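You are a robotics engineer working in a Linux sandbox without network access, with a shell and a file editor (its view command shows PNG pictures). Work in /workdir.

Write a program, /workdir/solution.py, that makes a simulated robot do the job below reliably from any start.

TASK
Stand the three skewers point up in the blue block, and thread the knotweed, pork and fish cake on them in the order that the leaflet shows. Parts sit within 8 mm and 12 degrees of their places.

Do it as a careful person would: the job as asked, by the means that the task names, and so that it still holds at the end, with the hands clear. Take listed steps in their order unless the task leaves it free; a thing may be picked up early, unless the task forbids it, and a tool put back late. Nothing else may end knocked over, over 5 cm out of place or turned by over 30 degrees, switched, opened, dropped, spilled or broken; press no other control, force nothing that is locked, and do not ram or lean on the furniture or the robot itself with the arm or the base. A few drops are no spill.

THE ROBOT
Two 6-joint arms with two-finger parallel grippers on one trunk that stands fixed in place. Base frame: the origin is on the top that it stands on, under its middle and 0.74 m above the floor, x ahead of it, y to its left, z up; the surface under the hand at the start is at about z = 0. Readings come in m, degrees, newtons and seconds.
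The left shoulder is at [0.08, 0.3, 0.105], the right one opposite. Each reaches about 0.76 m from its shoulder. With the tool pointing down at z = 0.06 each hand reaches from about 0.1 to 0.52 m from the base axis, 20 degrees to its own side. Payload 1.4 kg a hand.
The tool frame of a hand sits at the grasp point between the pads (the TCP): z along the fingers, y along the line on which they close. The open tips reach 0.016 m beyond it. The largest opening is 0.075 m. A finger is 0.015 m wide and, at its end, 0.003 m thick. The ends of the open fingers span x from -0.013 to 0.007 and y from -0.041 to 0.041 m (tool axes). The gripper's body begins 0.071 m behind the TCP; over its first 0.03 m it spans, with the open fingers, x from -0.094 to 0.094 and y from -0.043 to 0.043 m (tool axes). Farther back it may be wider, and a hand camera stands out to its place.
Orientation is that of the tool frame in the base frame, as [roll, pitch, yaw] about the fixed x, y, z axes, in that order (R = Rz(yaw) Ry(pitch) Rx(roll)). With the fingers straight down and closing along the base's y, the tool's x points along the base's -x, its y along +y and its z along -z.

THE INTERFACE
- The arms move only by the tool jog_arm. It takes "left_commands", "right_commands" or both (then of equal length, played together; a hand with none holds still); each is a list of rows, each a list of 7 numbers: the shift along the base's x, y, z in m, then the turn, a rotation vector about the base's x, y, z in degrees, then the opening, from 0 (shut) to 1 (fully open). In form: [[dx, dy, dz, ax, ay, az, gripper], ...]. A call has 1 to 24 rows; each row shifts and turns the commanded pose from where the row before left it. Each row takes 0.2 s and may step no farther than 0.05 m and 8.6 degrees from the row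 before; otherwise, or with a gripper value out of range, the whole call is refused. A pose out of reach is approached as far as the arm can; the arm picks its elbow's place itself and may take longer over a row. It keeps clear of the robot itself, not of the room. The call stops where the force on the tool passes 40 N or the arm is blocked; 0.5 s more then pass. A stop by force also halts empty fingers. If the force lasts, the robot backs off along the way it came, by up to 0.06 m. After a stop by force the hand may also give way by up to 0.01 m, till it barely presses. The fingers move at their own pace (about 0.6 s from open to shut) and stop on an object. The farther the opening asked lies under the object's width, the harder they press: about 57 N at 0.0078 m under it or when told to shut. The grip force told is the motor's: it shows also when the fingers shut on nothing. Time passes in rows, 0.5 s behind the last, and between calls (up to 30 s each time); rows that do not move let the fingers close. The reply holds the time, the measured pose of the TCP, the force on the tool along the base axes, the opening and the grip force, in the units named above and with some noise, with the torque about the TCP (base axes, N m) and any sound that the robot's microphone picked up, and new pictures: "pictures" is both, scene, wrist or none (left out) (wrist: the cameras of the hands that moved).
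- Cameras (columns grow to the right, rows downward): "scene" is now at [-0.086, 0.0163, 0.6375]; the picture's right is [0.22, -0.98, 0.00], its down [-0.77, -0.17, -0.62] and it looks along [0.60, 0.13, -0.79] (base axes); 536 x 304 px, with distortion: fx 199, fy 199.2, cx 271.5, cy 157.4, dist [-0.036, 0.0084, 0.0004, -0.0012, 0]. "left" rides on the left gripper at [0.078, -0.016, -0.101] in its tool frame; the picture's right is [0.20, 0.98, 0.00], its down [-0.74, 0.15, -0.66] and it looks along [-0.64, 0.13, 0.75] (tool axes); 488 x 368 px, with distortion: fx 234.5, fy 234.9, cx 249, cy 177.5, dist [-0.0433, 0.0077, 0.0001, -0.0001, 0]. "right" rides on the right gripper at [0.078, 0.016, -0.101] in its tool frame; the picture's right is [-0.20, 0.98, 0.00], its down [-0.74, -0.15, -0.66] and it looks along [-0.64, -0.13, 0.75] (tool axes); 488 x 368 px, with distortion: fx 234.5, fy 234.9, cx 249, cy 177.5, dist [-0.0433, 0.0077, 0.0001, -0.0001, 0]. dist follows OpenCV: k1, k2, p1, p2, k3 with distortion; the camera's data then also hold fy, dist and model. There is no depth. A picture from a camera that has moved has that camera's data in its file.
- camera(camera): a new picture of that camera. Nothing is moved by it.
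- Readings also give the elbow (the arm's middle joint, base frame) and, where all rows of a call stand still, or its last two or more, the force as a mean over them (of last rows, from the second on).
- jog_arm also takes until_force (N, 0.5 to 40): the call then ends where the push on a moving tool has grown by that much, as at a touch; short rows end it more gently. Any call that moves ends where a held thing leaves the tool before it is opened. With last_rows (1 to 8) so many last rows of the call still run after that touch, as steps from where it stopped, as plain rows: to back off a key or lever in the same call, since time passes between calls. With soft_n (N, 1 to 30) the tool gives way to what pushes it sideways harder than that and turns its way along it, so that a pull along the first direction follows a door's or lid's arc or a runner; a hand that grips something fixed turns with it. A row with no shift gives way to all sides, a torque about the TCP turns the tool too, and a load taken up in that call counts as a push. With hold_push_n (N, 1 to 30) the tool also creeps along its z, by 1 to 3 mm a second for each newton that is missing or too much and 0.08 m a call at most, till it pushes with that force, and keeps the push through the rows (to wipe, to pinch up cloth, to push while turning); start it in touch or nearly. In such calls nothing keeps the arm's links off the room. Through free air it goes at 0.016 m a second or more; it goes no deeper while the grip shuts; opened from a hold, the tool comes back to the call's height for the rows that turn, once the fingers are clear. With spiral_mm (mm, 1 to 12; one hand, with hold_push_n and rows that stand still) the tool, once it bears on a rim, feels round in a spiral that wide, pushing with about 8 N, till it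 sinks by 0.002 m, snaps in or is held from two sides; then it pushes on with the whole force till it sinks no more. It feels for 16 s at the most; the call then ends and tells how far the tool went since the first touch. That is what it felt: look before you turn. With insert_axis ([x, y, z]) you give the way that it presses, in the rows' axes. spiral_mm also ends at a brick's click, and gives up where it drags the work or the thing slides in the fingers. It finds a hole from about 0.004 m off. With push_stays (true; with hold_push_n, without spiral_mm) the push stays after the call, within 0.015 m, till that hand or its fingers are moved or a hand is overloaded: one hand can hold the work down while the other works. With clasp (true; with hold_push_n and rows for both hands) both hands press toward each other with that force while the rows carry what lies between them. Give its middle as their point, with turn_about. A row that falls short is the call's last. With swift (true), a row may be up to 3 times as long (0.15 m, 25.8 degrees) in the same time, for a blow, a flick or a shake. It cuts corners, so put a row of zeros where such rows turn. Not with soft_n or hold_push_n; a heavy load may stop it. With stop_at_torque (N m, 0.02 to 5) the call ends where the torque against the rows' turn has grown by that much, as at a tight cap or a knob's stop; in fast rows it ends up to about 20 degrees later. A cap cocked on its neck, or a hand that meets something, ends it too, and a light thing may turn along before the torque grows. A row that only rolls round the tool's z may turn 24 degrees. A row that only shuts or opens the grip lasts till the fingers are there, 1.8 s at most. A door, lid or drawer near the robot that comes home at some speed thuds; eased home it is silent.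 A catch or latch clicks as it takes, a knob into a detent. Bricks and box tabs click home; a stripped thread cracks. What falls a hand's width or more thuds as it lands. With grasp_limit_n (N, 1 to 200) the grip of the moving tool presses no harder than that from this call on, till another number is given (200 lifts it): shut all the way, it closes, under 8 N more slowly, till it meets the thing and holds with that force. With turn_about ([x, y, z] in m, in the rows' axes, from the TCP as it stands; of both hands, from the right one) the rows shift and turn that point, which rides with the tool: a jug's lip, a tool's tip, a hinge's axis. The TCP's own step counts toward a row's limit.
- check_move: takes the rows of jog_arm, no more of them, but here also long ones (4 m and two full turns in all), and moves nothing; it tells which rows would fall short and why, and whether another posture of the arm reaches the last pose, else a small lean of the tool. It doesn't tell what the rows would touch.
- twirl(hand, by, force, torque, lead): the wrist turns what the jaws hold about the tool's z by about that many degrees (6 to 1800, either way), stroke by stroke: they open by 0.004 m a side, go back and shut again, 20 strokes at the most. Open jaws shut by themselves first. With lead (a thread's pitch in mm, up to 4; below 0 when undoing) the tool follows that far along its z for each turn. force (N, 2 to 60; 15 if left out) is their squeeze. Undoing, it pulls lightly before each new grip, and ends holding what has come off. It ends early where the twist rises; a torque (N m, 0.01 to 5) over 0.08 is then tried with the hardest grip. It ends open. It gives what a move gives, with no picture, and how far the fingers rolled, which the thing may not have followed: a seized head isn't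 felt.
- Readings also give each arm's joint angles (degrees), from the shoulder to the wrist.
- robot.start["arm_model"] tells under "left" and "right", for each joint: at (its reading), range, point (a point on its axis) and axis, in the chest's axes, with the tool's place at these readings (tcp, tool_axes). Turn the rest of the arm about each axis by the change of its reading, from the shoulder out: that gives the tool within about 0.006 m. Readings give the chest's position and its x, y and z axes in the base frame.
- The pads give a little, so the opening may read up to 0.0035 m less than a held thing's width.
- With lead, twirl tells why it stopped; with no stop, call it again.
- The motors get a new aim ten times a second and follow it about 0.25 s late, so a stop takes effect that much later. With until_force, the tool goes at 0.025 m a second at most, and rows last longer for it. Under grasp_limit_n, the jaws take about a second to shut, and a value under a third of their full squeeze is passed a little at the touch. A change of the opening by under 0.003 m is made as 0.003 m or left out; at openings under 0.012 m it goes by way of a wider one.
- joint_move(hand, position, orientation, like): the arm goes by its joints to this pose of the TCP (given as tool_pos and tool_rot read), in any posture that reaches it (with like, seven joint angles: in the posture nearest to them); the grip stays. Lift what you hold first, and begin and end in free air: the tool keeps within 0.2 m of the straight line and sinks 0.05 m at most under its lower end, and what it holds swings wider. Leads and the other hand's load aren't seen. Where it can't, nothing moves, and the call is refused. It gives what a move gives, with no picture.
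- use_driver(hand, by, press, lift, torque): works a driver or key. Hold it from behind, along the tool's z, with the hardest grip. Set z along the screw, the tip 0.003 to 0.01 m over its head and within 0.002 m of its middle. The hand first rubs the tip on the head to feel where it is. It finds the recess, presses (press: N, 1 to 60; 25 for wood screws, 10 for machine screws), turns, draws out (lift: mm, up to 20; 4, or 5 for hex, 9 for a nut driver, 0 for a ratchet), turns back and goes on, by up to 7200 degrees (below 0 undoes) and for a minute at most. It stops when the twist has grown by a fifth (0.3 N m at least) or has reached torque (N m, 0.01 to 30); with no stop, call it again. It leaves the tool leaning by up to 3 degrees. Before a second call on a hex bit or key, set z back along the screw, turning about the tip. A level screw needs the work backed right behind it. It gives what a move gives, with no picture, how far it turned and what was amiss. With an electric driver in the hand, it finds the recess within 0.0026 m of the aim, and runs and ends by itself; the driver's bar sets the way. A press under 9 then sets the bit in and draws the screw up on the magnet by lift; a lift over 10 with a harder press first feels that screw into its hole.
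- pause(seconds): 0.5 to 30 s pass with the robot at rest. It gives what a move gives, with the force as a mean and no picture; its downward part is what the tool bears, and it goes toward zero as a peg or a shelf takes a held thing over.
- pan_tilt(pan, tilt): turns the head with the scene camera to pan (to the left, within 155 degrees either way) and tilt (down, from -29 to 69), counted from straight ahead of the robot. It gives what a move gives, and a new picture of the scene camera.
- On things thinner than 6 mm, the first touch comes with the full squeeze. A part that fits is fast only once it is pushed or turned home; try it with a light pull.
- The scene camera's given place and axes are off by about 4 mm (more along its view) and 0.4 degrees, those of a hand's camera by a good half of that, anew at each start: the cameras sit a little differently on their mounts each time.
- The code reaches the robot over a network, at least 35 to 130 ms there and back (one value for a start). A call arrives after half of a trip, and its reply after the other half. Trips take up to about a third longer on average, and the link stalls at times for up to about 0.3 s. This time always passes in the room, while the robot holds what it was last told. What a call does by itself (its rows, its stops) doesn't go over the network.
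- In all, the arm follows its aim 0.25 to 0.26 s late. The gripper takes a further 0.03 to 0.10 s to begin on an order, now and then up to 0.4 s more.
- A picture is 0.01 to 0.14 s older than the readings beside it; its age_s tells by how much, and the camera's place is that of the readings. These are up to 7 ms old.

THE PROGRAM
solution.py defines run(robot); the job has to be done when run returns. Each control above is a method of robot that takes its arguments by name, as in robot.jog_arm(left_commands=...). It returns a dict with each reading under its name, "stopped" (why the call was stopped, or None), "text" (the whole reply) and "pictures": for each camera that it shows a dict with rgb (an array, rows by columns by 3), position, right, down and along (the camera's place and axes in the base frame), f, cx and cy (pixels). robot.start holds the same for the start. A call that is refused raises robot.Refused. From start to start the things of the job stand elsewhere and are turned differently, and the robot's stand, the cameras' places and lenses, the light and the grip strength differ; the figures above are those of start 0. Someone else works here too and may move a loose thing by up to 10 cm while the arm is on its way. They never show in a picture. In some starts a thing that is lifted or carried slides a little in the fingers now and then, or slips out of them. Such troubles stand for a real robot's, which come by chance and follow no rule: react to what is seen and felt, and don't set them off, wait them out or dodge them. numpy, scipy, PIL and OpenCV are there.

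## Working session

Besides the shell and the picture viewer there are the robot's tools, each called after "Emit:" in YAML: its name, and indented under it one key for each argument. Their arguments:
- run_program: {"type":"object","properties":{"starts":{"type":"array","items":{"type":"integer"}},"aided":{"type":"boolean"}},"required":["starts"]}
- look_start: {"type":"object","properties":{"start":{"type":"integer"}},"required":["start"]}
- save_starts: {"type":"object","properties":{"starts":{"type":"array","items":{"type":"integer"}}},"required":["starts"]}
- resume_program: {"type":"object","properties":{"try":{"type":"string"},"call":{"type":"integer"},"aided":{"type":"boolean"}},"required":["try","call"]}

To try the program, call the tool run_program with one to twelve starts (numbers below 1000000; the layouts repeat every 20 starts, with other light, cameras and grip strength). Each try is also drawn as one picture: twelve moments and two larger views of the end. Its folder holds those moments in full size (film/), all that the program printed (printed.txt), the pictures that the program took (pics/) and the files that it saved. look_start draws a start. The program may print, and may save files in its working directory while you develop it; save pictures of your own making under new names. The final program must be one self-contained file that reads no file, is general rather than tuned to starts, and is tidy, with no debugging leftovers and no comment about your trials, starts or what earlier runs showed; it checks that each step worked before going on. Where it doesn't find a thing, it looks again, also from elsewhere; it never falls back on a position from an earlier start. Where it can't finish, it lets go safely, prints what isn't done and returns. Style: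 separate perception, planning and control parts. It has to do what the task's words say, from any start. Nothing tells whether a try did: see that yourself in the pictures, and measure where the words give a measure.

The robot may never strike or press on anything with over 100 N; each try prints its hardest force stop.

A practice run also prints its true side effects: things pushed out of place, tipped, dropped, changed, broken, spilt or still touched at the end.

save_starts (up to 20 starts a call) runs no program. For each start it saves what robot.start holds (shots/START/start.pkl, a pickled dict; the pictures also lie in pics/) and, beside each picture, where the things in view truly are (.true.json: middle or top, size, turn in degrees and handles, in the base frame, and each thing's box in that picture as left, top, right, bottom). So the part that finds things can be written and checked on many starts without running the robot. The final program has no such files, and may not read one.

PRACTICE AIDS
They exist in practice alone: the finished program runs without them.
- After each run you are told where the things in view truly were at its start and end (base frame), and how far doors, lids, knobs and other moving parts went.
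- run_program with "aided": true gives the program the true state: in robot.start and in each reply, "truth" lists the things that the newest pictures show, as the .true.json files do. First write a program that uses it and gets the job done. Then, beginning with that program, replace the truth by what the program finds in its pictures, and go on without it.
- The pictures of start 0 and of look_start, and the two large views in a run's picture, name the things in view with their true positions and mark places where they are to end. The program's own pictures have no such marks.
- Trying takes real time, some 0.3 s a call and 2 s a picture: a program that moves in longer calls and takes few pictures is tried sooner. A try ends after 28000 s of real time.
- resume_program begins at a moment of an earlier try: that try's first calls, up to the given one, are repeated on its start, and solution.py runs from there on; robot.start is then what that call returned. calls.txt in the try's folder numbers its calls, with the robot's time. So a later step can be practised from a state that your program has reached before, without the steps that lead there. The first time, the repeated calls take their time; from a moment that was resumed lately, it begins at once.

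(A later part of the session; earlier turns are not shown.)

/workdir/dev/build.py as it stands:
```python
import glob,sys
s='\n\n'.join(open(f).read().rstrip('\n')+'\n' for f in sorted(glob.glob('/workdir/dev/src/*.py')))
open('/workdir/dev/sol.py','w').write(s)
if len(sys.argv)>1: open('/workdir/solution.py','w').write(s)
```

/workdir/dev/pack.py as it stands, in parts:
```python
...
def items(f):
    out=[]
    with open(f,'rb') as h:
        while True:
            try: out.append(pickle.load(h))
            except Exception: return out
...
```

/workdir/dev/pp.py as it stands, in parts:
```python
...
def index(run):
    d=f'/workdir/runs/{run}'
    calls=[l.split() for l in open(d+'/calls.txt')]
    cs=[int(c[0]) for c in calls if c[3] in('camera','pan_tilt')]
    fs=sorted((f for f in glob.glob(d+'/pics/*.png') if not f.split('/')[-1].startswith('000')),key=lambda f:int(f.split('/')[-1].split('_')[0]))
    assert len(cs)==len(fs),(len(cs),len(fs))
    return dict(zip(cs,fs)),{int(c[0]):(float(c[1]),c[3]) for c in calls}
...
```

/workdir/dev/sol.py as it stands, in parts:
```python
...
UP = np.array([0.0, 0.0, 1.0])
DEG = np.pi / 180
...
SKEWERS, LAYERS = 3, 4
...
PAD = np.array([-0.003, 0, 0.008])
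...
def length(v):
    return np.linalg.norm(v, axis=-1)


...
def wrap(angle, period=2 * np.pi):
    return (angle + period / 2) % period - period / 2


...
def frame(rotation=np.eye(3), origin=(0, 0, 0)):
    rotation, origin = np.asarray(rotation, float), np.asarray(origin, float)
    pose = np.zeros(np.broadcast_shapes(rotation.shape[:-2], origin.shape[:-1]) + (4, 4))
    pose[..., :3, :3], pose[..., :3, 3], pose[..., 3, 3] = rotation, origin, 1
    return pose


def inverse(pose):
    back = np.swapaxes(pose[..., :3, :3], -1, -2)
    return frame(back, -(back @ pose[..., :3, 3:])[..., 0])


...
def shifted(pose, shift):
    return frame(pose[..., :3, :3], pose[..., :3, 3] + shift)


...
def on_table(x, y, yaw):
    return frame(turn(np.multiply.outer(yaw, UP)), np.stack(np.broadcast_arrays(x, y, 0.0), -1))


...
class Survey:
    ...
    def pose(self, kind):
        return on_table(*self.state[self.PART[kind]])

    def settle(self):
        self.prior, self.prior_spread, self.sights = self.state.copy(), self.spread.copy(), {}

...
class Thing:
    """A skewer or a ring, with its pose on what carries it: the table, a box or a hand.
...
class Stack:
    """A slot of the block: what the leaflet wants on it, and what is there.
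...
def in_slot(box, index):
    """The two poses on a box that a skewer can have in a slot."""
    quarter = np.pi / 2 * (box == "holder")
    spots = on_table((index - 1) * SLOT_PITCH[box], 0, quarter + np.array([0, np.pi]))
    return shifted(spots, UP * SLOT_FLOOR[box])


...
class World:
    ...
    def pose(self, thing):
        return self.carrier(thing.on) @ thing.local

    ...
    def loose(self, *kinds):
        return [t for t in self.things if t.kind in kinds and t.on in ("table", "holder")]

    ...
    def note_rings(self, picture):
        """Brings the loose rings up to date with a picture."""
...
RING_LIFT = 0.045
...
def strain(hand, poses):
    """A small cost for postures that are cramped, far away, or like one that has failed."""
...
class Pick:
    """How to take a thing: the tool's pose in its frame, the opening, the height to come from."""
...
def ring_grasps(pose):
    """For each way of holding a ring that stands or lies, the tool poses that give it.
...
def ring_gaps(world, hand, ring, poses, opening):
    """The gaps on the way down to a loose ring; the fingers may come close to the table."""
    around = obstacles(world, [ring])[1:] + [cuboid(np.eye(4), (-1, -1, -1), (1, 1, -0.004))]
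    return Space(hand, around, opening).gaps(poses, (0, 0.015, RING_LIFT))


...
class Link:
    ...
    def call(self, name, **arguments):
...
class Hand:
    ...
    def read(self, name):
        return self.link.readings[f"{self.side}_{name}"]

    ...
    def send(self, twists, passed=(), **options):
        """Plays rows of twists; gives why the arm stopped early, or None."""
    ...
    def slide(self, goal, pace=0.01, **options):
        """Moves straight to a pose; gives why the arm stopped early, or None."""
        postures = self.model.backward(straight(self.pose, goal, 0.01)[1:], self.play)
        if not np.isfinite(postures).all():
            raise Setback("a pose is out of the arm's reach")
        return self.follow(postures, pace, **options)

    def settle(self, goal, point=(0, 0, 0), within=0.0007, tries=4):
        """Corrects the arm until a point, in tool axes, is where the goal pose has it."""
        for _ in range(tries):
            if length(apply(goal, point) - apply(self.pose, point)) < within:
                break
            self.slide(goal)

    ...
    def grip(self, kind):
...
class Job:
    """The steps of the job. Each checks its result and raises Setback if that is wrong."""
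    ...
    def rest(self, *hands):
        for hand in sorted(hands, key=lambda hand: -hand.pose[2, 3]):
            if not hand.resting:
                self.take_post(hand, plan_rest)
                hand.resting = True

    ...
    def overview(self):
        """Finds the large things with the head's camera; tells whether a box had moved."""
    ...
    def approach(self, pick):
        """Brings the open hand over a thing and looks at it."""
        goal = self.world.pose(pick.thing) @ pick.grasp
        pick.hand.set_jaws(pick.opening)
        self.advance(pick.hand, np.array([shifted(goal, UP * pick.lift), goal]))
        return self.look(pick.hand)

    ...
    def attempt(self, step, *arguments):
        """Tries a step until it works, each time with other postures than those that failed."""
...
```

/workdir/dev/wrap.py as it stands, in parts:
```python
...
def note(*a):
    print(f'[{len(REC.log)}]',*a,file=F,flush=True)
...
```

```bash
cd /workdir; ls runs/*/grip.pkl; python3 - <<'E'
import pickle,glob,numpy as np,collections
for f in sorted(glob.glob('/workdir/runs/*/grip.pkl')):
    o=pickle.load(open(f,'rb'));print(f[14:26])
    for k in ((27.3,24),(31,24),(39,24),(27,25.2)):
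        rows=[r for r in o if (r[0],r[1])==k]
        for h in (1,):
            print('  ',k,'up',dict(sorted(collections.Counter(round(r[3][h]*1000,1) for r in rows).items())),'->',dict(sorted(collections.Counter(round(r[5][h]*1000,1) for r in rows).items())))
E
```

```text
runs/020_start12/grip.pkl
runs/020_start17/grip.pkl
runs/020_start3/grip.pkl
runs/020_start9/grip.pkl
020_start12/
   (27.3, 24) up {27.1: 33} -> {23.9: 33}
   (31, 24) up {31.1: 33} -> {23.9: 33}
   (39, 24) up {39.1: 32} -> {23.9: 32}
   (27, 25.2) up {27.1: 32} -> {23.9: 7, 27.1: 25}
020_start17/
   (27.3, 24) up {27.0: 33} -> {24.0: 33}
   (31, 24) up {30.9: 33} -> {24.0: 33}
   (39, 24) up {39.0: 32} -> {24.0: 32}
   (27, 25.2) up {27.0: 32} -> {24.0: 29, 27.0: 3}
020_start3/g
   (27.3, 24) up {26.9: 33} -> {24.1: 33}
   (31, 24) up {30.9: 33} -> {24.1: 33}
   (39, 24) up {39.1: 32} -> {24.1: 32}
   (27, 25.2) up {26.9: 32} -> {24.1: 18, 26.9: 14}
020_start9/g
   (27.3, 24) up {27.0: 33} -> {23.9: 33}
   (31, 24) up {31.0: 33} -> {23.9: 33}
   (39, 24) up {39.0: 32} -> {23.9: 32}
   (27, 25.2) up {27.0: 32} -> {23.9: 29, 27.0: 3}
```

```bash
cd /workdir; cat > dev/x12.py <<'E'
"""pork: shallow closings, with lifts, repeated until it dents"""
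import wrap,sol,pickle,os
from sol import *
import wrap
from wrap import note
VARIANTS=[(200,26.4,0),(200,25.8,0),(1,26.2,0),(1,25.4,0),(200,25.2,0),(1,24,1)]
def carry_out(self):
    world,hands=self.world,self.hands.values()
    rnd=np.random.default_rng(int(self.link.readings['left_tool_pos'][2]*1e4)+int(self.link.readings['right_tool_pos'][0]*1e5));index=int(rnd.integers(6))
    self.overview()
    world.things=[Thing("skewer","holder",in_slot("holder",i)[0]) for i in range(SKEWERS)]
    self.attempt(self.take_stock)
    hand=self.hands['right'];self.attempt(self.calibrate,self.hands['left'],2);self.attempt(self.calibrate,hand,5)
    world.stacks=[Stack(['pork']*4) for _ in range(3)]
    self.attempt(self.scan_trays)
    self.rest(self.hands['left'])
    def go(w,n=2,**k):
        t=self.link.readings['time_s'];hand.jaws=w/1000;st=hand.send(np.zeros((n,6)),**k)
        return '%.1f/%.1f%s'%(hand.opening*1000,hand.read('grasp_force'),'!'*bool(st))
    def truth(p):
        r=self.link.call('camera',camera='right');return min((t for t in r['truth'] if t['name']=='pork roll'),key=lambda t:length(np.array(t['centre'])-p),default=None)
    f=lambda:'>%.1f/%.1f'%(hand.opening*1000,hand.read('grasp_force'))
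    for k,ring in enumerate(sorted(world.loose('pork'),key=lambda r:-r.local[1,3])):
        v=VARIANTS[(index+2*k+(k>1))%len(VARIANTS)];out=[];zero=0
        try:
            poses=dict(ring_grasps(ring.local))[30];g=ring_gaps(world,hand,ring,poses,.039)
            best=np.argsort(-(np.minimum(g,.006)-strain(hand,poses)))[0]
            pick=Pick(0,hand,ring,inverse(ring.local)@poses[best],.039,RING_LIFT);pl=ring.local
            world.note_rings(self.approach(pick));goal=shifted(poses[best],(ring.local-pl)[:3,3])
            hand.slide(shifted(goal,.03*UP));hand.slide(goal,.008);hand.settle(goal,PAD,.001,2)
            goal0=goal;c=ring.local[:3,3]
            for cyc in range(36):
                goal=on_table(c[0],c[1],rnd.uniform(-15,15)*DEG)@on_table(-c[0],-c[1],0)@goal0@frame(origin=[0,rnd.uniform(-.0012,.0012),0])
                hand.slide(goal,.008)
                r=go(v[1],6 if v[0]<9 else 2,grasp_limit_n=v[0])
                if v[2]: r+='|'+go(hand.opening*1000-.2,1,grasp_limit_n=200)
                hand.slide(shifted(goal,.03*UP),.007);r+=f()
                low=hand.read('grasp_force')<.35
                if low or cyc%12==0:
                    t=truth(hand.pose[:3,3]);z=t['centre'][2]*1000 if t else -1;r+='(z%.0f)'%z
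                    zero=zero+1 if z<20 else 0
                else: zero=0
                out.append(r)
                if zero>2: break
                if zero: go(36,grasp_limit_n=200)
                hand.slide(shifted(goal,.001*UP),.006)
                go(float(rnd.choice([34,39])),grasp_limit_n=200)
            go(39,grasp_limit_n=200);hand.slide(shifted(goal,.045*UP))
        except Setback as e: note('G SET',e)
        note('G',k,v,len(out),*out)
Job.carry_out=carry_out
run=wrap.run
E
cat > solution.py <<'E'
import sys
sys.path.insert(0,'/workdir/dev')
from x12 import run
E
```

```text
(no output)
```

```bash
cd /workdir; python3 - <<'E'
import sys
sys.path.insert(0,'/workdir/dev')
from pp import index
I,T=index('025_start48')
print(' '.join(f"{k}{T[k][1][0] if k not in I else I[k].split('_')[-1][0].upper()}{'' if k in I else '%.1f'%(T[k][0]-T[k-1][0])}" for k in range(300,440)))
E
python3 dev/pp.py c x5,0.9 025_start48 355-425
```

```text
300j4.0 301L 302R 303j3.7 304j4.2 305L 306j1.7 307j1.0 308j1.0 309j0.9 310j1.8 311j1.0 312j0.9 313j2.5 314j2.2 315j3.9 316j5.2 317j1.2 318j3.8 319j1.2 320L 321R 322j1.5 323L 324R 325j5.8 326j1.0 327L 328R 329j1.5 330j4.0 331L 332R 333j2.7 334j4.2 335j2.8 336R 337j1.7 338j0.9 339j1.2 340j1.0 341j1.7 342j1.0 343j1.0 344j1.9 345j2.2 346j3.5 347j1.3 348j5.3 349j1.2 350R 351L 352j1.6 353j0.9 354R 355L 356j6.0 357j0.7 358R 359L 360j1.7 361j3.9 362L 363R 364j3.0 365j4.1 366j3.9 367L 368j1.8 369j1.0 370j1.0 371j0.9 372j1.8 373j1.0 374j2.0 375j2.1 376j5.5 377j1.0 378j1.1 379j3.9 380j1.1 381L 382R 383j1.7 384j1.0 385j0.9 386j1.0 387L 388R 389j5.8 390j1.4 391L 392R 393j4.5 394j5.5 395j1.0 396j3.4 397S 398j6.2 399j3.2 400j1.2 401L 402R 403j1.4 404j1.0 405j1.0 406j1.0 407L 408R 409j1.4 410j1.1 411j0.9 412j1.0 413L 414R 415j5.8 416j1.0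 417L 418R 419j4.3 420j1.0 421j5.0 422j2.7 423S 424j6.0 425j4.0 426j1.2 427L 428R 429j4.0 430j5.0 431S 432j6.4 433j3.4 434j1.2 435L 436R 437j5.7 438j3.0 439S
```

View /workdir/tmp/m.png

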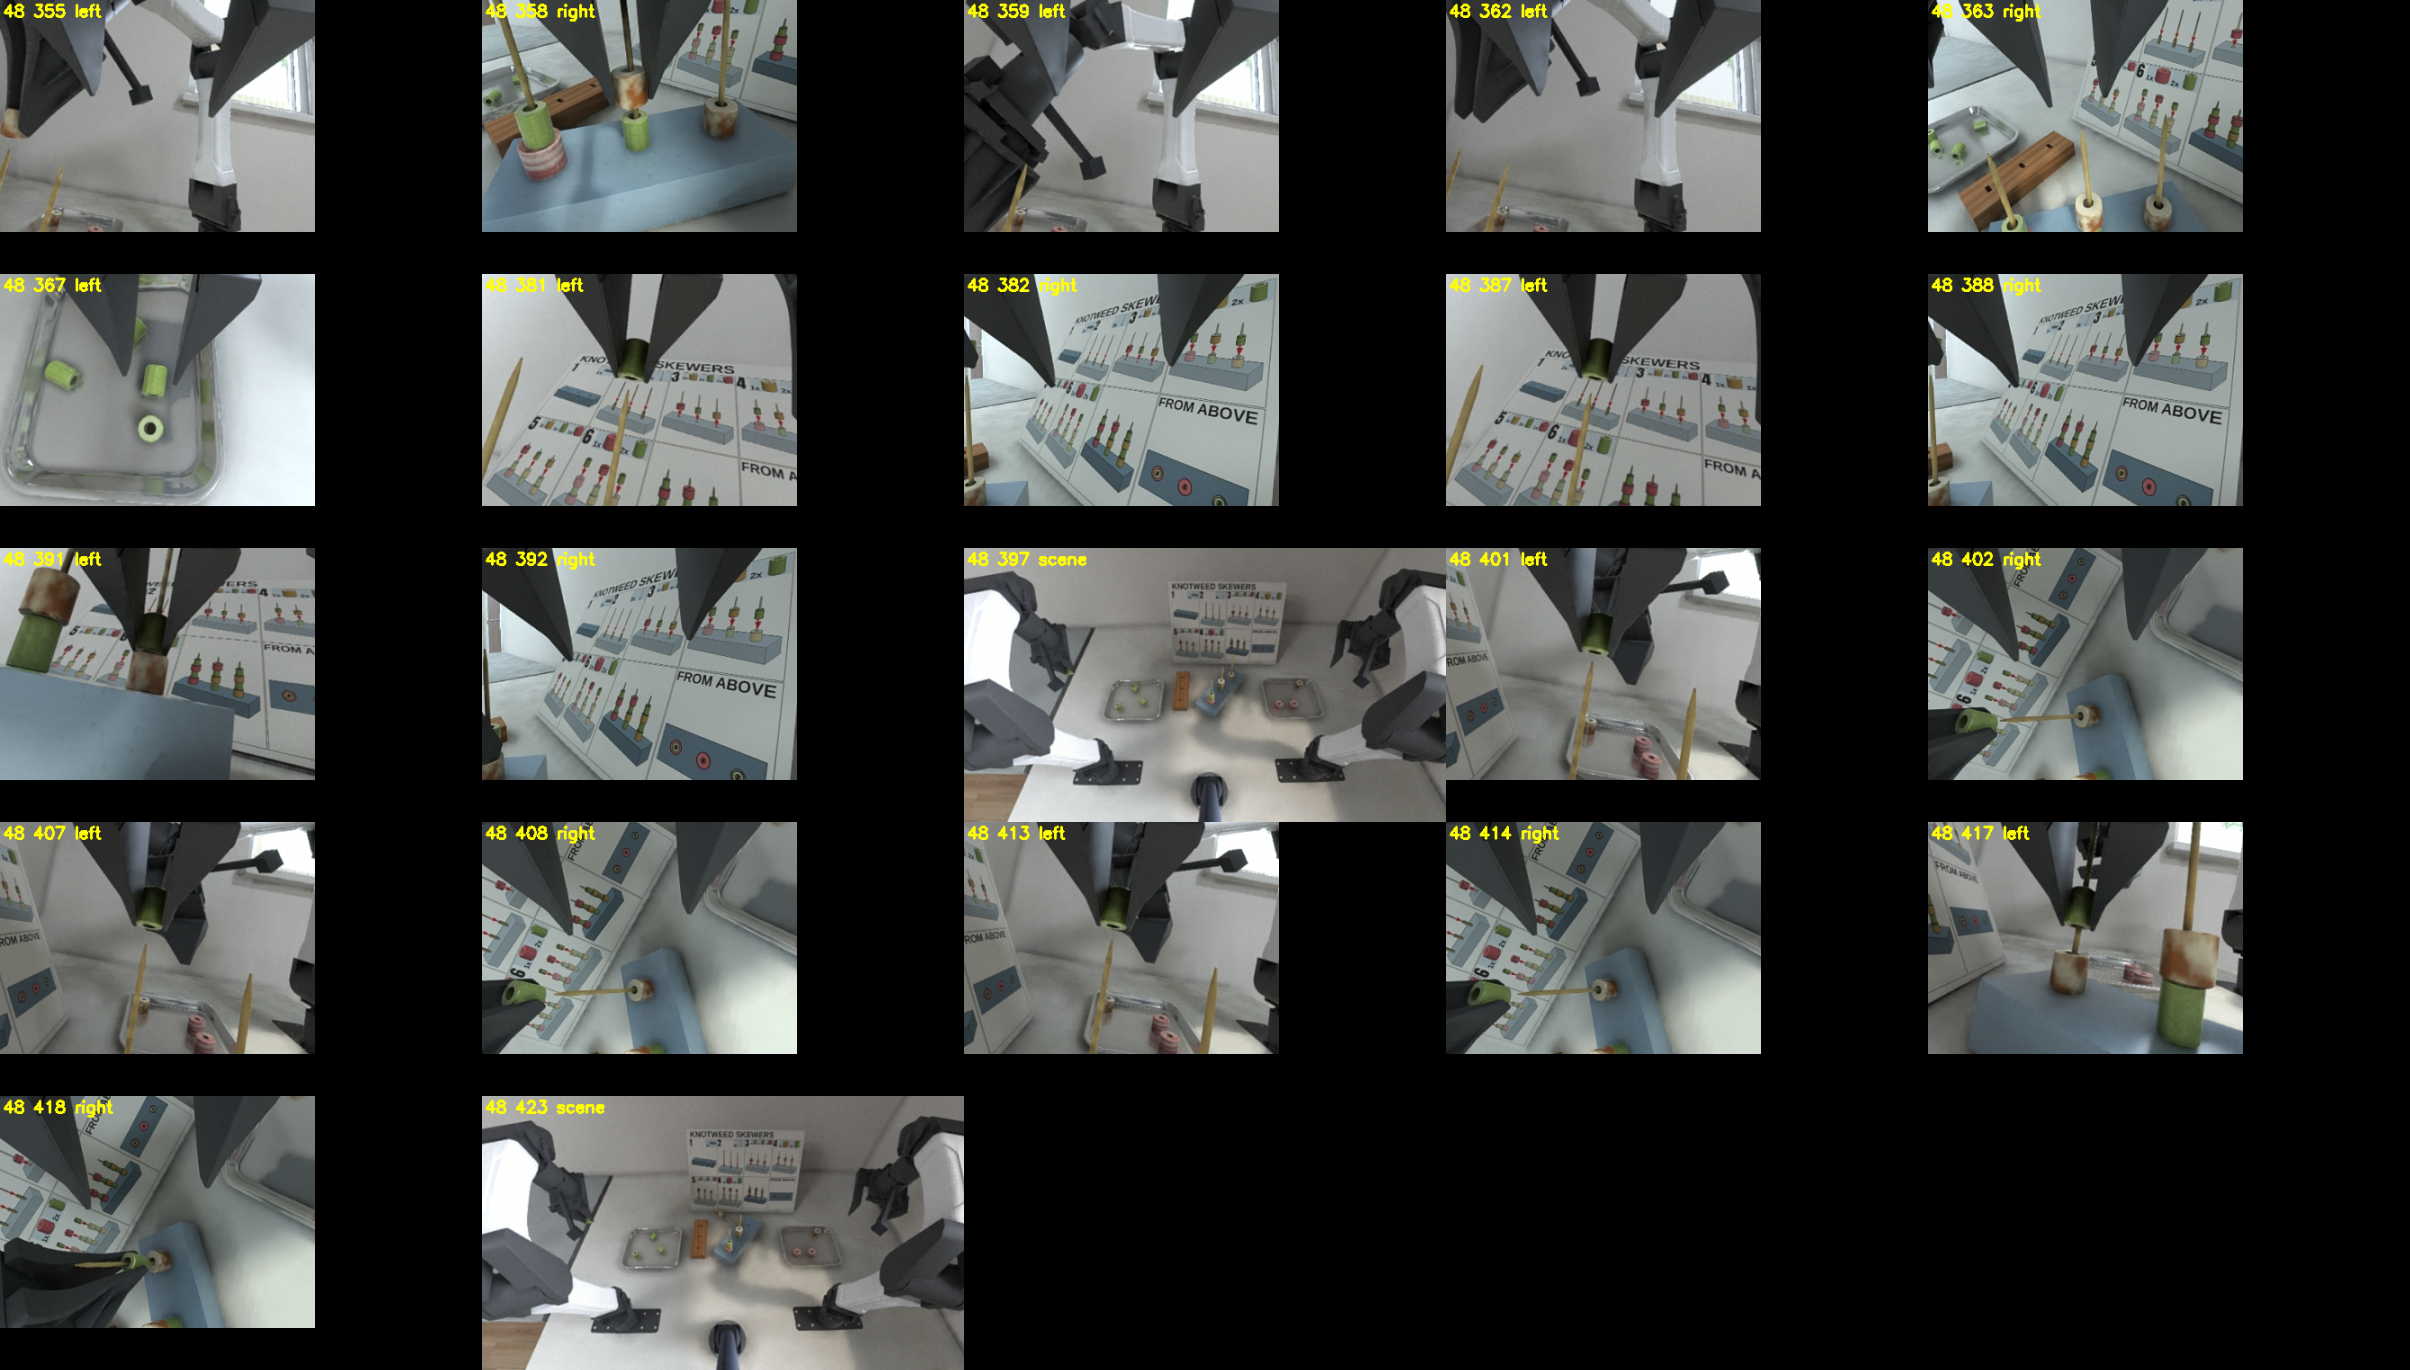

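Emit:
save_starts:
  starts: [46,47,48,49,50]

```text
shots/46: start.pkl, pics/000_scene.true.json, pics/000_right.true.json, pics/000_left.true.json
shots/47: start.pkl, pics/000_scene.true.json, pics/000_right.true.json, pics/000_left.true.json
shots/48: start.pkl, pics/000_scene.true.json, pics/000_right.true.json, pics/000_left.true.json
shots/49: start.pkl, pics/000_scene.true.json, pics/000_right.true.json, pics/000_left.true.json
shots/50: start.pkl, pics/000_scene.true.json, pics/000_right.true.json, pics/000_left.true.json
```

Emit:
run_program:
  starts: [3,9,12,13,14,15,16,18,46,47]
  aided: true

```text
start 3: the program ran to its end; ended at 454 s after 273 calls; force stops 0; side effects: none; picture: runs/027_start3/film.png
truly, at the start (base frame, m): blue skewer block middle [0.261, 0.009, 0.02], turned -14.0 degrees; bamboo skewer middle [0.236, 0.212, 0.081], turned -93.0 degrees; bamboo skewer middle [0.286, 0.209, 0.081], turned -93.0 degrees; bamboo skewer middle [0.336, 0.207, 0.081], turned -93.0 degrees; pork roll middle [0.228, -0.148, 0.012], turned -90.0 degrees; pork roll middle [0.228, -0.2, 0.012], turned -90.0 degrees; knotweed ring middle [0.228, 0.365, 0.013], turned -90.0 degrees; knotweed ring middle [0.228, 0.313, 0.013], turned -90.0 degrees; fish cake ring middle [0.292, -0.148, 0.012], turned -90.0 degrees; knotweed ring middle [0.292, 0.417, 0.013], turned -90.0 degrees; pork roll middle [0.228, -0.252, 0.012], turned -90.0 degrees; fish cake ring middle [0.292, -0.2, 0.012], turned -90.0 degrees; knotweed ring middle [0.292, 0.365, 0.013], turned -90.0 degrees; fish cake ring middle [0.267, -0.251, 0.012], turned 89.0 degrees; knotweed ring middle [0.314, 0.313, 0.01], turned 83.0 degrees; skewer holder middle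 [0.289, 0.209, 0.013], turned -93.0 degrees
truly, at the end (base frame, m): blue skewer block middle [0.261, 0.009, 0.02], turned -14.0 degrees; bamboo skewer middle [0.236, 0.212, 0.081], turned -93.0 degrees; bamboo skewer middle [0.286, 0.209, 0.081], turned -93.0 degrees; bamboo skewer middle [0.336, 0.207, 0.081], turned -93.0 degrees; pork roll middle [0.228, -0.148, 0.012], turned -73.0 degrees; knotweed ring middle [0.228, 0.417, 0.013], turned -90.0 degrees; pork roll middle [0.232, -0.185, 0.012], turned -74.0 degrees; knotweed ring middle [0.228, 0.365, 0.013], turned -90.0 degrees; knotweed ring middle [0.228, 0.313, 0.013], turned -90.0 degrees; fish cake ring middle [0.292, -0.148, 0.012], turned -90.0 degrees; knotweed ring middle [0.292, 0.417, 0.013], turned -90.0 degrees; pork roll middle [0.229, -0.254, 0.012], turned -90.0 degrees; fish cake ring middle [0.292, -0.2, 0.012], turned -90.0 degrees; knotweed ring middle [0.292, 0.365, 0.013], turned -90.0 degrees; fish cake ring middle [0.267, -0.251, 0.012], turned 89.0 degrees; knotweed ring middle [0.314, 0.313, 0.01], turned 83.0 degrees
[273] Done.
wall 730 sim 706 cpu 22 calls 273 pics 33 MB 237

start 9: the program ran to its end; ended at 192 s after 116 calls; force stops 0; side effects: ks pork0 broken; ks pork1 broken; ks pork2 broken; picture: runs/027_start9/film.png
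truly, at the start (base frame, m): blue skewer block middle [0.207, -0.006, 0.02], turned -137.0 degrees; bamboo skewer middle [0.199, 0.135, 0.081], turned -86.0 degrees; bamboo skewer middle [0.249, 0.139, 0.081], turned -86.0 degrees; bamboo skewer middle [0.299, 0.143, 0.081], turned -86.0 degrees; pork roll middle [0.228, -0.198, 0.012], turned -90.0 degrees; knotweed ring middle [0.228, 0.367, 0.013], turned -90.0 degrees; pork roll middle [0.228, -0.25, 0.012], turned -90.0 degrees; knotweed ring middle [0.228, 0.315, 0.013], turned -90.0 degrees; knotweed ring middle [0.228, 0.263, 0.013], turned -90.0 degrees; fish cake ring middle [0.292, -0.198, 0.012], turned -90.0 degrees; knotweed ring middle [0.292, 0.367, 0.013], turned -90.0 degrees; pork roll middle [0.23, -0.312, 0.012], turned -102.0 degrees; fish cake ring middle [0.276, -0.257, 0.012], turned 17.0 degrees; knotweed ring middle [0.292, 0.315, 0.013], turned -90.0 degrees; fish cake ring middle [0.292, -0.302, 0.012], turned -90.0 degrees; knotweed ring middle [0.27, 0.282, 0.01], turned 144.0 degrees
truly, at the end (base frame, m): blue skewer block middle [0.207, -0.006, 0.02], turned -137.0 degrees; bamboo skewer middle [0.199, 0.135, 0.081], turned -86.0 degrees; bamboo skewer middle [0.249, 0.139, 0.081], turned -86.0 degrees; bamboo skewer middle [0.299, 0.143, 0.081], turned -86.0 degrees; pork roll middle [0.229, -0.198, 0.012], turned -89.0 degrees; knotweed ring middle [0.228, 0.367, 0.013], turned -90.0 degrees; pork roll middle [0.229, -0.25, 0.012], turned -91.0 degrees; knotweed ring middle [0.228, 0.315, 0.013], turned -90.0 degrees; knotweed ring middle [0.228, 0.263, 0.013], turned -90.0 degrees; fish cake ring middle [0.292, -0.198, 0.012], turned -90.0 degrees; knotweed ring middle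 [0.292, 0.367, 0.013], turned -90.0 degrees; pork roll middle [0.23, -0.312, 0.012], turned -85.0 degrees; fish cake ring middle [0.276, -0.257, 0.012], turned 17.0 degrees; knotweed ring middle [0.292, 0.315, 0.013], turned -90.0 degrees; fish cake ring middle [0.292, -0.302, 0.012], turned -90.0 degrees; knotweed ring middle [0.27, 0.282, 0.01], turned 144.0 degrees
[116] Done.
wall 321 sim 295 cpu 20 calls 116 pics 25 MB 237

start 12: the program ran to its end; ended at 671 s after 414 calls; force stops 0; side effects: ks pork2 broken; picture: runs/027_start12/film.png
truly, at the start (base frame, m): blue skewer block middle [0.271, -0.018, 0.02], turned -54.0 degrees; bamboo skewer middle [0.225, 0.162, 0.081], turned -100.0 degrees; bamboo skewer middle [0.275, 0.153, 0.081], turned -100.0 degrees; bamboo skewer middle [0.324, 0.144, 0.081], turned -100.0 degrees; pork roll middle [0.228, -0.198, 0.012], turned -90.0 degrees; knotweed ring middle [0.228, 0.367, 0.013], turned -90.0 degrees; pork roll middle [0.228, -0.25, 0.012], turned -90.0 degrees; knotweed ring middle [0.228, 0.315, 0.013], turned -90.0 degrees; knotweed ring middle [0.228, 0.263, 0.013], turned -90.0 degrees; fish cake ring middle [0.292, -0.198, 0.012], turned -90.0 degrees; knotweed ring middle [0.292, 0.367, 0.013], turned -90.0 degrees; pork roll middle [0.228, -0.302, 0.012], turned -90.0 degrees; fish cake ring middle [0.292, -0.25, 0.012], turned -90.0 degrees; knotweed ring middle [0.292, 0.315, 0.013], turned -90.0 degrees; fish cake ring middle [0.294, -0.315, 0.012], turned -14.0 degrees; knotweed ring middle [0.292, 0.263, 0.013], turned -90.0 degrees
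truly, at the end (base frame, m): blue skewer block middle [0.271, -0.018, 0.02], turned -54.0 degrees; bamboo skewer middle [0.225, 0.162, 0.081], turned -100.0 degrees; bamboo skewer middle [0.275, 0.153, 0.081], turned -100.0 degrees; bamboo skewer middle [0.324, 0.144, 0.081], turned -100.0 degrees; pork roll middle [0.227, -0.194, 0.012], turned -83.0 degrees; knotweed ring middle [0.228, 0.367, 0.013], turned -90.0 degrees; pork roll middle [0.23, -0.246, 0.012], turned -96.0 degrees; knotweed ring middle [0.228, 0.315, 0.013], turned -90.0 degrees; knotweed ring middle [0.228, 0.263, 0.013], turned -90.0 degrees; fish cake ring middle [0.292, -0.198, 0.012], turned -90.0 degrees; knotweed ring middle [0.292, 0.367, 0.013], turned -90.0 degrees; pork roll middle [0.225, -0.306, 0.012], turned -99.0 degrees; fish cake ring middle [0.292, -0.25, 0.012], turned -90.0 degrees; knotweed ring middle [0.292, 0.315, 0.013], turned -90.0 degrees; fish cake ring middle [0.294, -0.315, 0.012], turned -14.0 degrees; knotweed ring middle [0.292, 0.263, 0.013], turned -90.0 degrees
[414] Done.
wall 998 sim 972 cpu 23 calls 414 pics 48 MB 237

start 13: the program ran to its end; ended at 571 s after 334 calls; force stops 0; side effects: ks pork0 broken; ks pork1 broken; picture: runs/027_start13/film.png
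truly, at the start (base frame, m): blue skewer block middle [0.322, -0.018, 0.02], turned 90.0 degrees; bamboo skewer middle [0.267, 0.151, 0.081], turned -91.0 degrees; bamboo skewer middle [0.317, 0.151, 0.081], turned -91.0 degrees; bamboo skewer middle [0.367, 0.151, 0.081], turned -91.0 degrees; pork roll middle [0.262, -0.208, 0.012], turned -89.0 degrees; knotweed ring middle [0.278, 0.367, 0.013], turned -90.0 degrees; pork roll middle [0.3, -0.253, 0.012], turned -104.0 degrees; knotweed ring middle [0.267, 0.284, 0.01], turned -52.0 degrees; knotweed ring middle [0.307, 0.266, 0.01], turned -128.0 degrees; fish cake ring middle [0.326, -0.206, 0.012], turned -89.0 degrees; knotweed ring middle [0.342, 0.367, 0.013], turned -90.0 degrees; pork roll middle [0.295, -0.319, 0.012], turned -108.0 degrees; fish cake ring middle [0.352, -0.245, 0.012], turned -34.0 degrees; knotweed ring middle [0.342, 0.315, 0.013], turned -90.0 degrees; fish cake ring middle [0.346, -0.315, 0.012], turned -118.0 degrees; knotweed ring middle [0.351, 0.264, 0.01], turned 91.0 degrees
truly, at the end (base frame, m): blue skewer block middle [0.322, -0.018, 0.02], turned 90.0 degrees; bamboo skewer middle [0.267, 0.151, 0.081], turned -91.0 degrees; bamboo skewer middle [0.317, 0.151, 0.081], turned -91.0 degrees; bamboo skewer middle [0.367, 0.151, 0.081], turned -91.0 degrees; pork roll middle [0.264, -0.2, 0.012], turned -81.0 degrees; knotweed ring middle [0.278, 0.367, 0.013], turned -90.0 degrees; pork roll middle [0.299, -0.252, 0.012], turned -94.0 degrees; knotweed ring middle [0.267, 0.284, 0.01], turned -52.0 degrees; knotweed ring middle [0.307, 0.266, 0.01], turned -128.0 degrees; fish cake ring middle [0.326, -0.206, 0.012], turned -89.0 degrees; knotweed ring middle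 [0.342, 0.367, 0.013], turned -90.0 degrees; pork roll middle [0.293, -0.322, 0.012], turned -97.0 degrees; fish cake ring middle [0.352, -0.245, 0.012], turned -34.0 degrees; knotweed ring middle [0.342, 0.315, 0.013], turned -90.0 degrees; fish cake ring middle [0.346, -0.315, 0.012], turned -118.0 degrees; knotweed ring middle [0.351, 0.264, 0.01], turned 91.0 degrees
[334] Done.
wall 949 sim 923 cpu 23 calls 334 pics 37 MB 237

start 14: the program ran to its end; ended at 908 s after 559 calls; force stops 0; side effects: none; picture: runs/027_start14/film.png
truly, at the start (base frame, m): blue skewer block middle [0.235, 0.076, 0.02], turned 34.0 degrees; bamboo skewer middle [0.214, 0.212, 0.081], turned -86.0 degrees; bamboo skewer middle [0.264, 0.216, 0.081], turned -86.0 degrees; bamboo skewer middle [0.314, 0.22, 0.081], turned -86.0 degrees; pork roll middle [0.228, -0.148, 0.012], turned -90.0 degrees; pork roll middle [0.228, -0.2, 0.012], turned -90.0 degrees; knotweed ring middle [0.228, 0.365, 0.013], turned -90.0 degrees; knotweed ring middle [0.228, 0.313, 0.013], turned -90.0 degrees; fish cake ring middle [0.292, -0.148, 0.012], turned -90.0 degrees; knotweed ring middle [0.292, 0.417, 0.013], turned -90.0 degrees; pork roll middle [0.228, -0.252, 0.012], turned -90.0 degrees; fish cake ring middle [0.292, -0.2, 0.012], turned -90.0 degrees; knotweed ring middle [0.296, 0.378, 0.01], turned 115.0 degrees; fish cake ring middle [0.292, -0.252, 0.012], turned -90.0 degrees; knotweed ring middle [0.28, 0.311, 0.01], turned 127.0 degrees; skewer holder middle [0.266, 0.216, 0.013], turned -86.0 degrees
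truly, at the end (base frame, m): blue skewer block middle [0.235, 0.076, 0.02], turned 34.0 degrees; bamboo skewer middle [0.214, 0.212, 0.081], turned -86.0 degrees; bamboo skewer middle [0.264, 0.216, 0.081], turned -86.0 degrees; bamboo skewer middle [0.314, 0.22, 0.081], turned -86.0 degrees; pork roll middle [0.227, -0.142, 0.012], turned -83.0 degrees; knotweed ring middle [0.228, 0.417, 0.013], turned -90.0 degrees; pork roll middle [0.228, -0.196, 0.012], turned -71.0 degrees; knotweed ring middle [0.228, 0.365, 0.013], turned -90.0 degrees; knotweed ring middle [0.228, 0.313, 0.013], turned -90.0 degrees; fish cake ring middle [0.292, -0.148, 0.012], turned -90.0 degrees; knotweed ring middle [0.292, 0.417, 0.013], turned -90.0 degrees; pork roll middle [0.227, -0.255, 0.012], turned -80.0 degrees; fish cake ring middle [0.292, -0.2, 0.012], turned -90.0 degrees; knotweed ring middle [0.296, 0.378, 0.01], turned 115.0 degrees; fish cake ring middle [0.292, -0.252, 0.012], turned -90.0 degrees; knotweed ring middle [0.28, 0.311, 0.01], turned 127.0 degrees
[559] Done.
wall 1394 sim 1365 cpu 24 calls 559 pics 49 MB 237

start 15: the program ran to its end; ended at 252 s after 154 calls; force stops 0; side effects: ks pork0 broken; ks pork1 broken; picture: runs/027_start15/film.png
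truly, at the start (base frame, m): blue skewer block middle [0.211, 0.13, 0.02], turned 171.0 degrees; bamboo skewer middle [0.202, 0.273, 0.081], turned -92.0 degrees; bamboo skewer middle [0.252, 0.272, 0.081], turned -92.0 degrees; bamboo skewer middle [0.302, 0.27, 0.081], turned -92.0 degrees; pork roll middle [0.228, -0.098, 0.012], turned -90.0 degrees; pork roll middle [0.228, -0.15, 0.012], turned -90.0 degrees; knotweed ring middle [0.228, 0.363, 0.013], turned -90.0 degrees; fish cake ring middle [0.292, -0.098, 0.012], turned -90.0 degrees; knotweed ring middle [0.292, 0.467, 0.013], turned -90.0 degrees; pork roll middle [0.228, -0.202, 0.012], turned -90.0 degrees; fish cake ring middle [0.292, -0.15, 0.012], turned -90.0 degrees; fish cake ring middle [0.292, -0.202, 0.012], turned -90.0 degrees; knotweed ring middle [0.265, 0.359, 0.01], turned -168.0 degrees; skewer holder middle [0.254, 0.272, 0.013], turned -92.0 degrees; knotweed ring tray middle [0.26, 0.415, 0.009], turned -90.0 degrees; skewer leaflet middle [0.5, 0.091, 0.133], turned -90.0 degrees
truly, at the end (base frame, m): blue skewer block middle [0.211, 0.13, 0.02], turned 171.0 degrees; bamboo skewer middle [0.202, 0.273, 0.081], turned -92.0 degrees; bamboo skewer middle [0.252, 0.272, 0.081], turned -92.0 degrees; bamboo skewer middle [0.302, 0.27, 0.081], turned -92.0 degrees; pork roll middle [0.228, -0.095, 0.012], turned -91.0 degrees; knotweed ring middle [0.228, 0.467, 0.013], turned -90.0 degrees; pork roll middle [0.227, -0.146, 0.012], turned -88.0 degrees; knotweed ring middle [0.224, 0.428, 0.01], turned -159.0 degrees; knotweed ring middle [0.228, 0.363, 0.013], turned -90.0 degrees; fish cake ring middle [0.292, -0.098, 0.012], turned -90.0 degrees; knotweed ring middle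 [0.292, 0.467, 0.013], turned -90.0 degrees; pork roll middle [0.226, -0.202, 0.012], turned -93.0 degrees; fish cake ring middle [0.292, -0.15, 0.012], turned -90.0 degrees; knotweed ring middle [0.268, 0.432, 0.01], turned 141.0 degrees; fish cake ring middle [0.292, -0.202, 0.012], turned -90.0 degrees; knotweed ring middle [0.265, 0.359, 0.01], turned -168.0 degrees
[154] Done.
wall 407 sim 380 cpu 22 calls 154 pics 28 MB 237

start 16: the program ran to its end; ended at 650 s after 385 calls; force stops 0; side effects: ks pork0 broken; picture: runs/027_start16/film.png
truly, at the start (base frame, m): blue skewer block middle [0.279, 0.053, 0.02], turned 66.0 degrees; bamboo skewer middle [0.282, 0.201, 0.081], turned -88.0 degrees; bamboo skewer middle [0.332, 0.203, 0.081], turned -88.0 degrees; bamboo skewer middle [0.382, 0.205, 0.081], turned -88.0 degrees; pork roll middle [0.278, -0.148, 0.012], turned -90.0 degrees; pork roll middle [0.278, -0.2, 0.012], turned -90.0 degrees; knotweed ring middle [0.301, 0.364, 0.01], turned -7.0 degrees; knotweed ring middle [0.278, 0.313, 0.013], turned -90.0 degrees; fish cake ring middle [0.342, -0.148, 0.012], turned -90.0 degrees; knotweed ring middle [0.342, 0.417, 0.013], turned -90.0 degrees; pork roll middle [0.278, -0.252, 0.012], turned -90.0 degrees; fish cake ring middle [0.342, -0.2, 0.012], turned -90.0 degrees; knotweed ring middle [0.342, 0.365, 0.013], turned -90.0 degrees; fish cake ring middle [0.342, -0.252, 0.012], turned -90.0 degrees; knotweed ring middle [0.342, 0.313, 0.013], turned -90.0 degrees; skewer holder middle [0.334, 0.203, 0.013], turned -88.0 degrees
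truly, at the end (base frame, m): blue skewer block middle [0.279, 0.053, 0.02], turned 66.0 degrees; bamboo skewer middle [0.282, 0.201, 0.081], turned -88.0 degrees; bamboo skewer middle [0.332, 0.203, 0.081], turned -88.0 degrees; bamboo skewer middle [0.382, 0.205, 0.081], turned -88.0 degrees; pork roll middle [0.283, -0.148, 0.012], turned -97.0 degrees; knotweed ring middle [0.278, 0.417, 0.013], turned -90.0 degrees; pork roll middle [0.278, -0.201, 0.012], turned -93.0 degrees; knotweed ring middle [0.301, 0.364, 0.01], turned -7.0 degrees; knotweed ring middle [0.278, 0.313, 0.013], turned -90.0 degrees; fish cake ring middle [0.342, -0.148, 0.012], turned -90.0 degrees; knotweed ring middle [0.342, 0.417, 0.013], turned -90.0 degrees; pork roll middle [0.289, -0.264, 0.012], turned -76.0 degrees; fish cake ring middle [0.342, -0.2, 0.012], turned -90.0 degrees; knotweed ring middle [0.342, 0.365, 0.013], turned -90.0 degrees; fish cake ring middle [0.342, -0.252, 0.012], turned -90.0 degrees; knotweed ring middle [0.342, 0.313, 0.013], turned -90.0 degrees
[385] Done.
wall 1018 sim 992 cpu 23 calls 385 pics 35 MB 237

start 18: the program ran to its end; ended at 359 s after 215 calls; force stops 0; side effects: ks pork0 broken; picture: runs/027_start18/film.png
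truly, at the start (base frame, m): blue skewer block middle [0.263, -0.005, 0.02], turned -71.0 degrees; bamboo skewer middle [0.26, 0.146, 0.081], turned -83.0 degrees; bamboo skewer middle [0.31, 0.152, 0.081], turned -83.0 degrees; bamboo skewer middle [0.359, 0.157, 0.081], turned -83.0 degrees; pork roll middle [0.278, -0.198, 0.012], turned -90.0 degrees; knotweed ring middle [0.278, 0.367, 0.013], turned -90.0 degrees; pork roll middle [0.278, -0.25, 0.012], turned -90.0 degrees; knotweed ring middle [0.275, 0.3, 0.01], turned 75.0 degrees; knotweed ring middle [0.278, 0.263, 0.013], turned -90.0 degrees; fish cake ring middle [0.342, -0.198, 0.012], turned -90.0 degrees; knotweed ring middle [0.342, 0.367, 0.013], turned -90.0 degrees; pork roll middle [0.278, -0.302, 0.012], turned -90.0 degrees; fish cake ring middle [0.353, -0.251, 0.012], turned -157.0 degrees; knotweed ring middle [0.342, 0.315, 0.013], turned -90.0 degrees; fish cake ring middle [0.342, -0.302, 0.012], turned -90.0 degrees; knotweed ring middle [0.342, 0.263, 0.013], turned -90.0 degrees
truly, at the end (base frame, m): blue skewer block middle [0.263, -0.005, 0.02], turned -71.0 degrees; bamboo skewer middle [0.26, 0.146, 0.081], turned -83.0 degrees; bamboo skewer middle [0.31, 0.152, 0.081], turned -83.0 degrees; bamboo skewer middle [0.359, 0.157, 0.081], turned -83.0 degrees; pork roll middle [0.277, -0.196, 0.012], turned -77.0 degrees; knotweed ring middle [0.278, 0.367, 0.013], turned -90.0 degrees; pork roll middle [0.279, -0.248, 0.012], turned -83.0 degrees; knotweed ring middle [0.275, 0.3, 0.01], turned 75.0 degrees; knotweed ring middle [0.278, 0.263, 0.013], turned -90.0 degrees; fish cake ring middle [0.342, -0.198, 0.012], turned -90.0 degrees; knotweed ring middle [0.342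, 0.367, 0.013], turned -90.0 degrees; pork roll middle [0.279, -0.3, 0.012], turned -86.0 degrees; fish cake ring middle [0.353, -0.251, 0.012], turned -157.0 degrees; knotweed ring middle [0.342, 0.315, 0.013], turned -90.0 degrees; fish cake ring middle [0.342, -0.302, 0.012], turned -90.0 degrees; knotweed ring middle [0.342, 0.263, 0.013], turned -90.0 degrees
[215] Done.
wall 567 sim 538 cpu 23 calls 215 pics 32 MB 238

start 46: the program ran to its end; ended at 327 s after 195 calls; force stops 0; side effects: ks pork1 broken; picture: runs/027_start46/film.png
truly, at the start (base frame, m): blue skewer block middle [0.316, -0.012, 0.02], turned 135.0 degrees; bamboo skewer middle [0.263, 0.13, 0.081], turned -91.0 degrees; bamboo skewer middle [0.313, 0.129, 0.081], turned -91.0 degrees; bamboo skewer middle [0.363, 0.128, 0.081], turned -91.0 degrees; pork roll middle [0.278, -0.198, 0.012], turned -90.0 degrees; knotweed ring middle [0.278, 0.367, 0.013], turned -90.0 degrees; pork roll middle [0.278, -0.25, 0.012], turned -90.0 degrees; knotweed ring middle [0.278, 0.315, 0.013], turned -90.0 degrees; knotweed ring middle [0.276, 0.282, 0.01], turned 108.0 degrees; fish cake ring middle [0.342, -0.198, 0.012], turned -90.0 degrees; knotweed ring middle [0.342, 0.367, 0.013], turned -90.0 degrees; pork roll middle [0.289, -0.315, 0.012], turned 88.0 degrees; fish cake ring middle [0.342, -0.25, 0.012], turned -90.0 degrees; knotweed ring middle [0.318, 0.304, 0.01], turned 138.0 degrees; fish cake ring middle [0.342, -0.302, 0.012], turned -90.0 degrees; knotweed ring middle [0.361, 0.319, 0.01], turned 69.0 degrees
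truly, at the end (base frame, m): blue skewer block middle [0.259, -0.045, 0.02], turned 141.0 degrees; bamboo skewer middle [0.263, 0.13, 0.081], turned -91.0 degrees; bamboo skewer middle [0.313, 0.129, 0.081], turned -91.0 degrees; bamboo skewer middle [0.363, 0.128, 0.081], turned -91.0 degrees; pork roll middle [0.276, -0.199, 0.012], turned -75.0 degrees; knotweed ring middle [0.278, 0.367, 0.013], turned -90.0 degrees; pork roll middle [0.279, -0.244, 0.012], turned -80.0 degrees; knotweed ring middle [0.278, 0.315, 0.013], turned -90.0 degrees; knotweed ring middle [0.276, 0.282, 0.01], turned 108.0 degrees; fish cake ring middle [0.342, -0.198, 0.012], turned -90.0 degrees; knotweed ring middle [0.342, 0.367, 0.013], turned -90.0 degrees; pork roll middle [0.288, -0.314, 0.012], turned 83.0 degrees; fish cake ring middle [0.342, -0.25, 0.012], turned -90.0 degrees; knotweed ring middle [0.318, 0.304, 0.01], turned 138.0 degrees; fish cake ring middle [0.342, -0.302, 0.012], turned -90.0 degrees; knotweed ring middle [0.361, 0.319, 0.01], turned 69.0 degrees
[17] Setback: the block or the holder is not where it was.
[195] Done.
wall 500 sim 472 cpu 26 calls 195 pics 37 MB 274

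start 47: the program ran to its end; ended at 343 s after 208 calls; force stops 0; side effects: none; picture: runs/027_start47/film.png
truly, at the start (base frame, m): blue skewer block middle [0.226, -0.049, 0.02], turned 112.0 degrees; bamboo skewer middle [0.231, 0.1, 0.081], turned -89.0 degrees; bamboo skewer middle [0.281, 0.101, 0.081], turned -89.0 degrees; bamboo skewer middle [0.331, 0.102, 0.081], turned -89.0 degrees; pork roll middle [0.228, -0.248, 0.012], turned -90.0 degrees; knotweed ring middle [0.228, 0.317, 0.013], turned -90.0 degrees; pork roll middle [0.228, -0.3, 0.012], turned -90.0 degrees; knotweed ring middle [0.255, 0.257, 0.01], turned -10.0 degrees; knotweed ring middle [0.228, 0.213, 0.013], turned -90.0 degrees; fish cake ring middle [0.292, -0.248, 0.012], turned -90.0 degrees; knotweed ring middle [0.292, 0.317, 0.013], turned -90.0 degrees; pork roll middle [0.228, -0.352, 0.012], turned -90.0 degrees; fish cake ring middle [0.292, -0.3, 0.012], turned -90.0 degrees; knotweed ring middle [0.292, 0.265, 0.013], turned -90.0 degrees; fish cake ring middle [0.292, -0.352, 0.012], turned -90.0 degrees; knotweed ring middle [0.292, 0.213, 0.013], turned -90.0 degrees
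truly, at the end (base frame, m): blue skewer block middle [0.226, -0.049, 0.02], turned 112.0 degrees; bamboo skewer middle [0.231, 0.1, 0.081], turned -89.0 degrees; bamboo skewer middle [0.281, 0.101, 0.081], turned -89.0 degrees; bamboo skewer middle [0.331, 0.102, 0.081], turned -89.0 degrees; pork roll middle [0.226, -0.246, 0.012], turned -89.0 degrees; knotweed ring middle [0.228, 0.317, 0.013], turned -90.0 degrees; pork roll middle [0.228, -0.296, 0.012], turned -93.0 degrees; knotweed ring middle [0.255, 0.257, 0.01], turned -10.0 degrees; knotweed ring middle [0.228, 0.213, 0.013], turned -90.0 degrees; fish cake ring middle [0.292, -0.248, 0.012], turned -90.0 degrees; knotweed ring middle [0.292, 0.317, 0.013], turned -90.0 degrees; pork roll middle [0.226, -0.352, 0.012], turned -70.0 degrees; fish cake ring middle [0.292, -0.3, 0.012], turned -90.0 degrees; knotweed ring middle [0.292, 0.265, 0.013], turned -90.0 degrees; fish cake ring middle [0.292, -0.352, 0.012], turned -90.0 degrees; knotweed ring middle [0.292, 0.213, 0.013], turned -90.0 degrees
[208] Done.
wall 512 sim 485 cpu 22 calls 208 pics 30 MB 237
```

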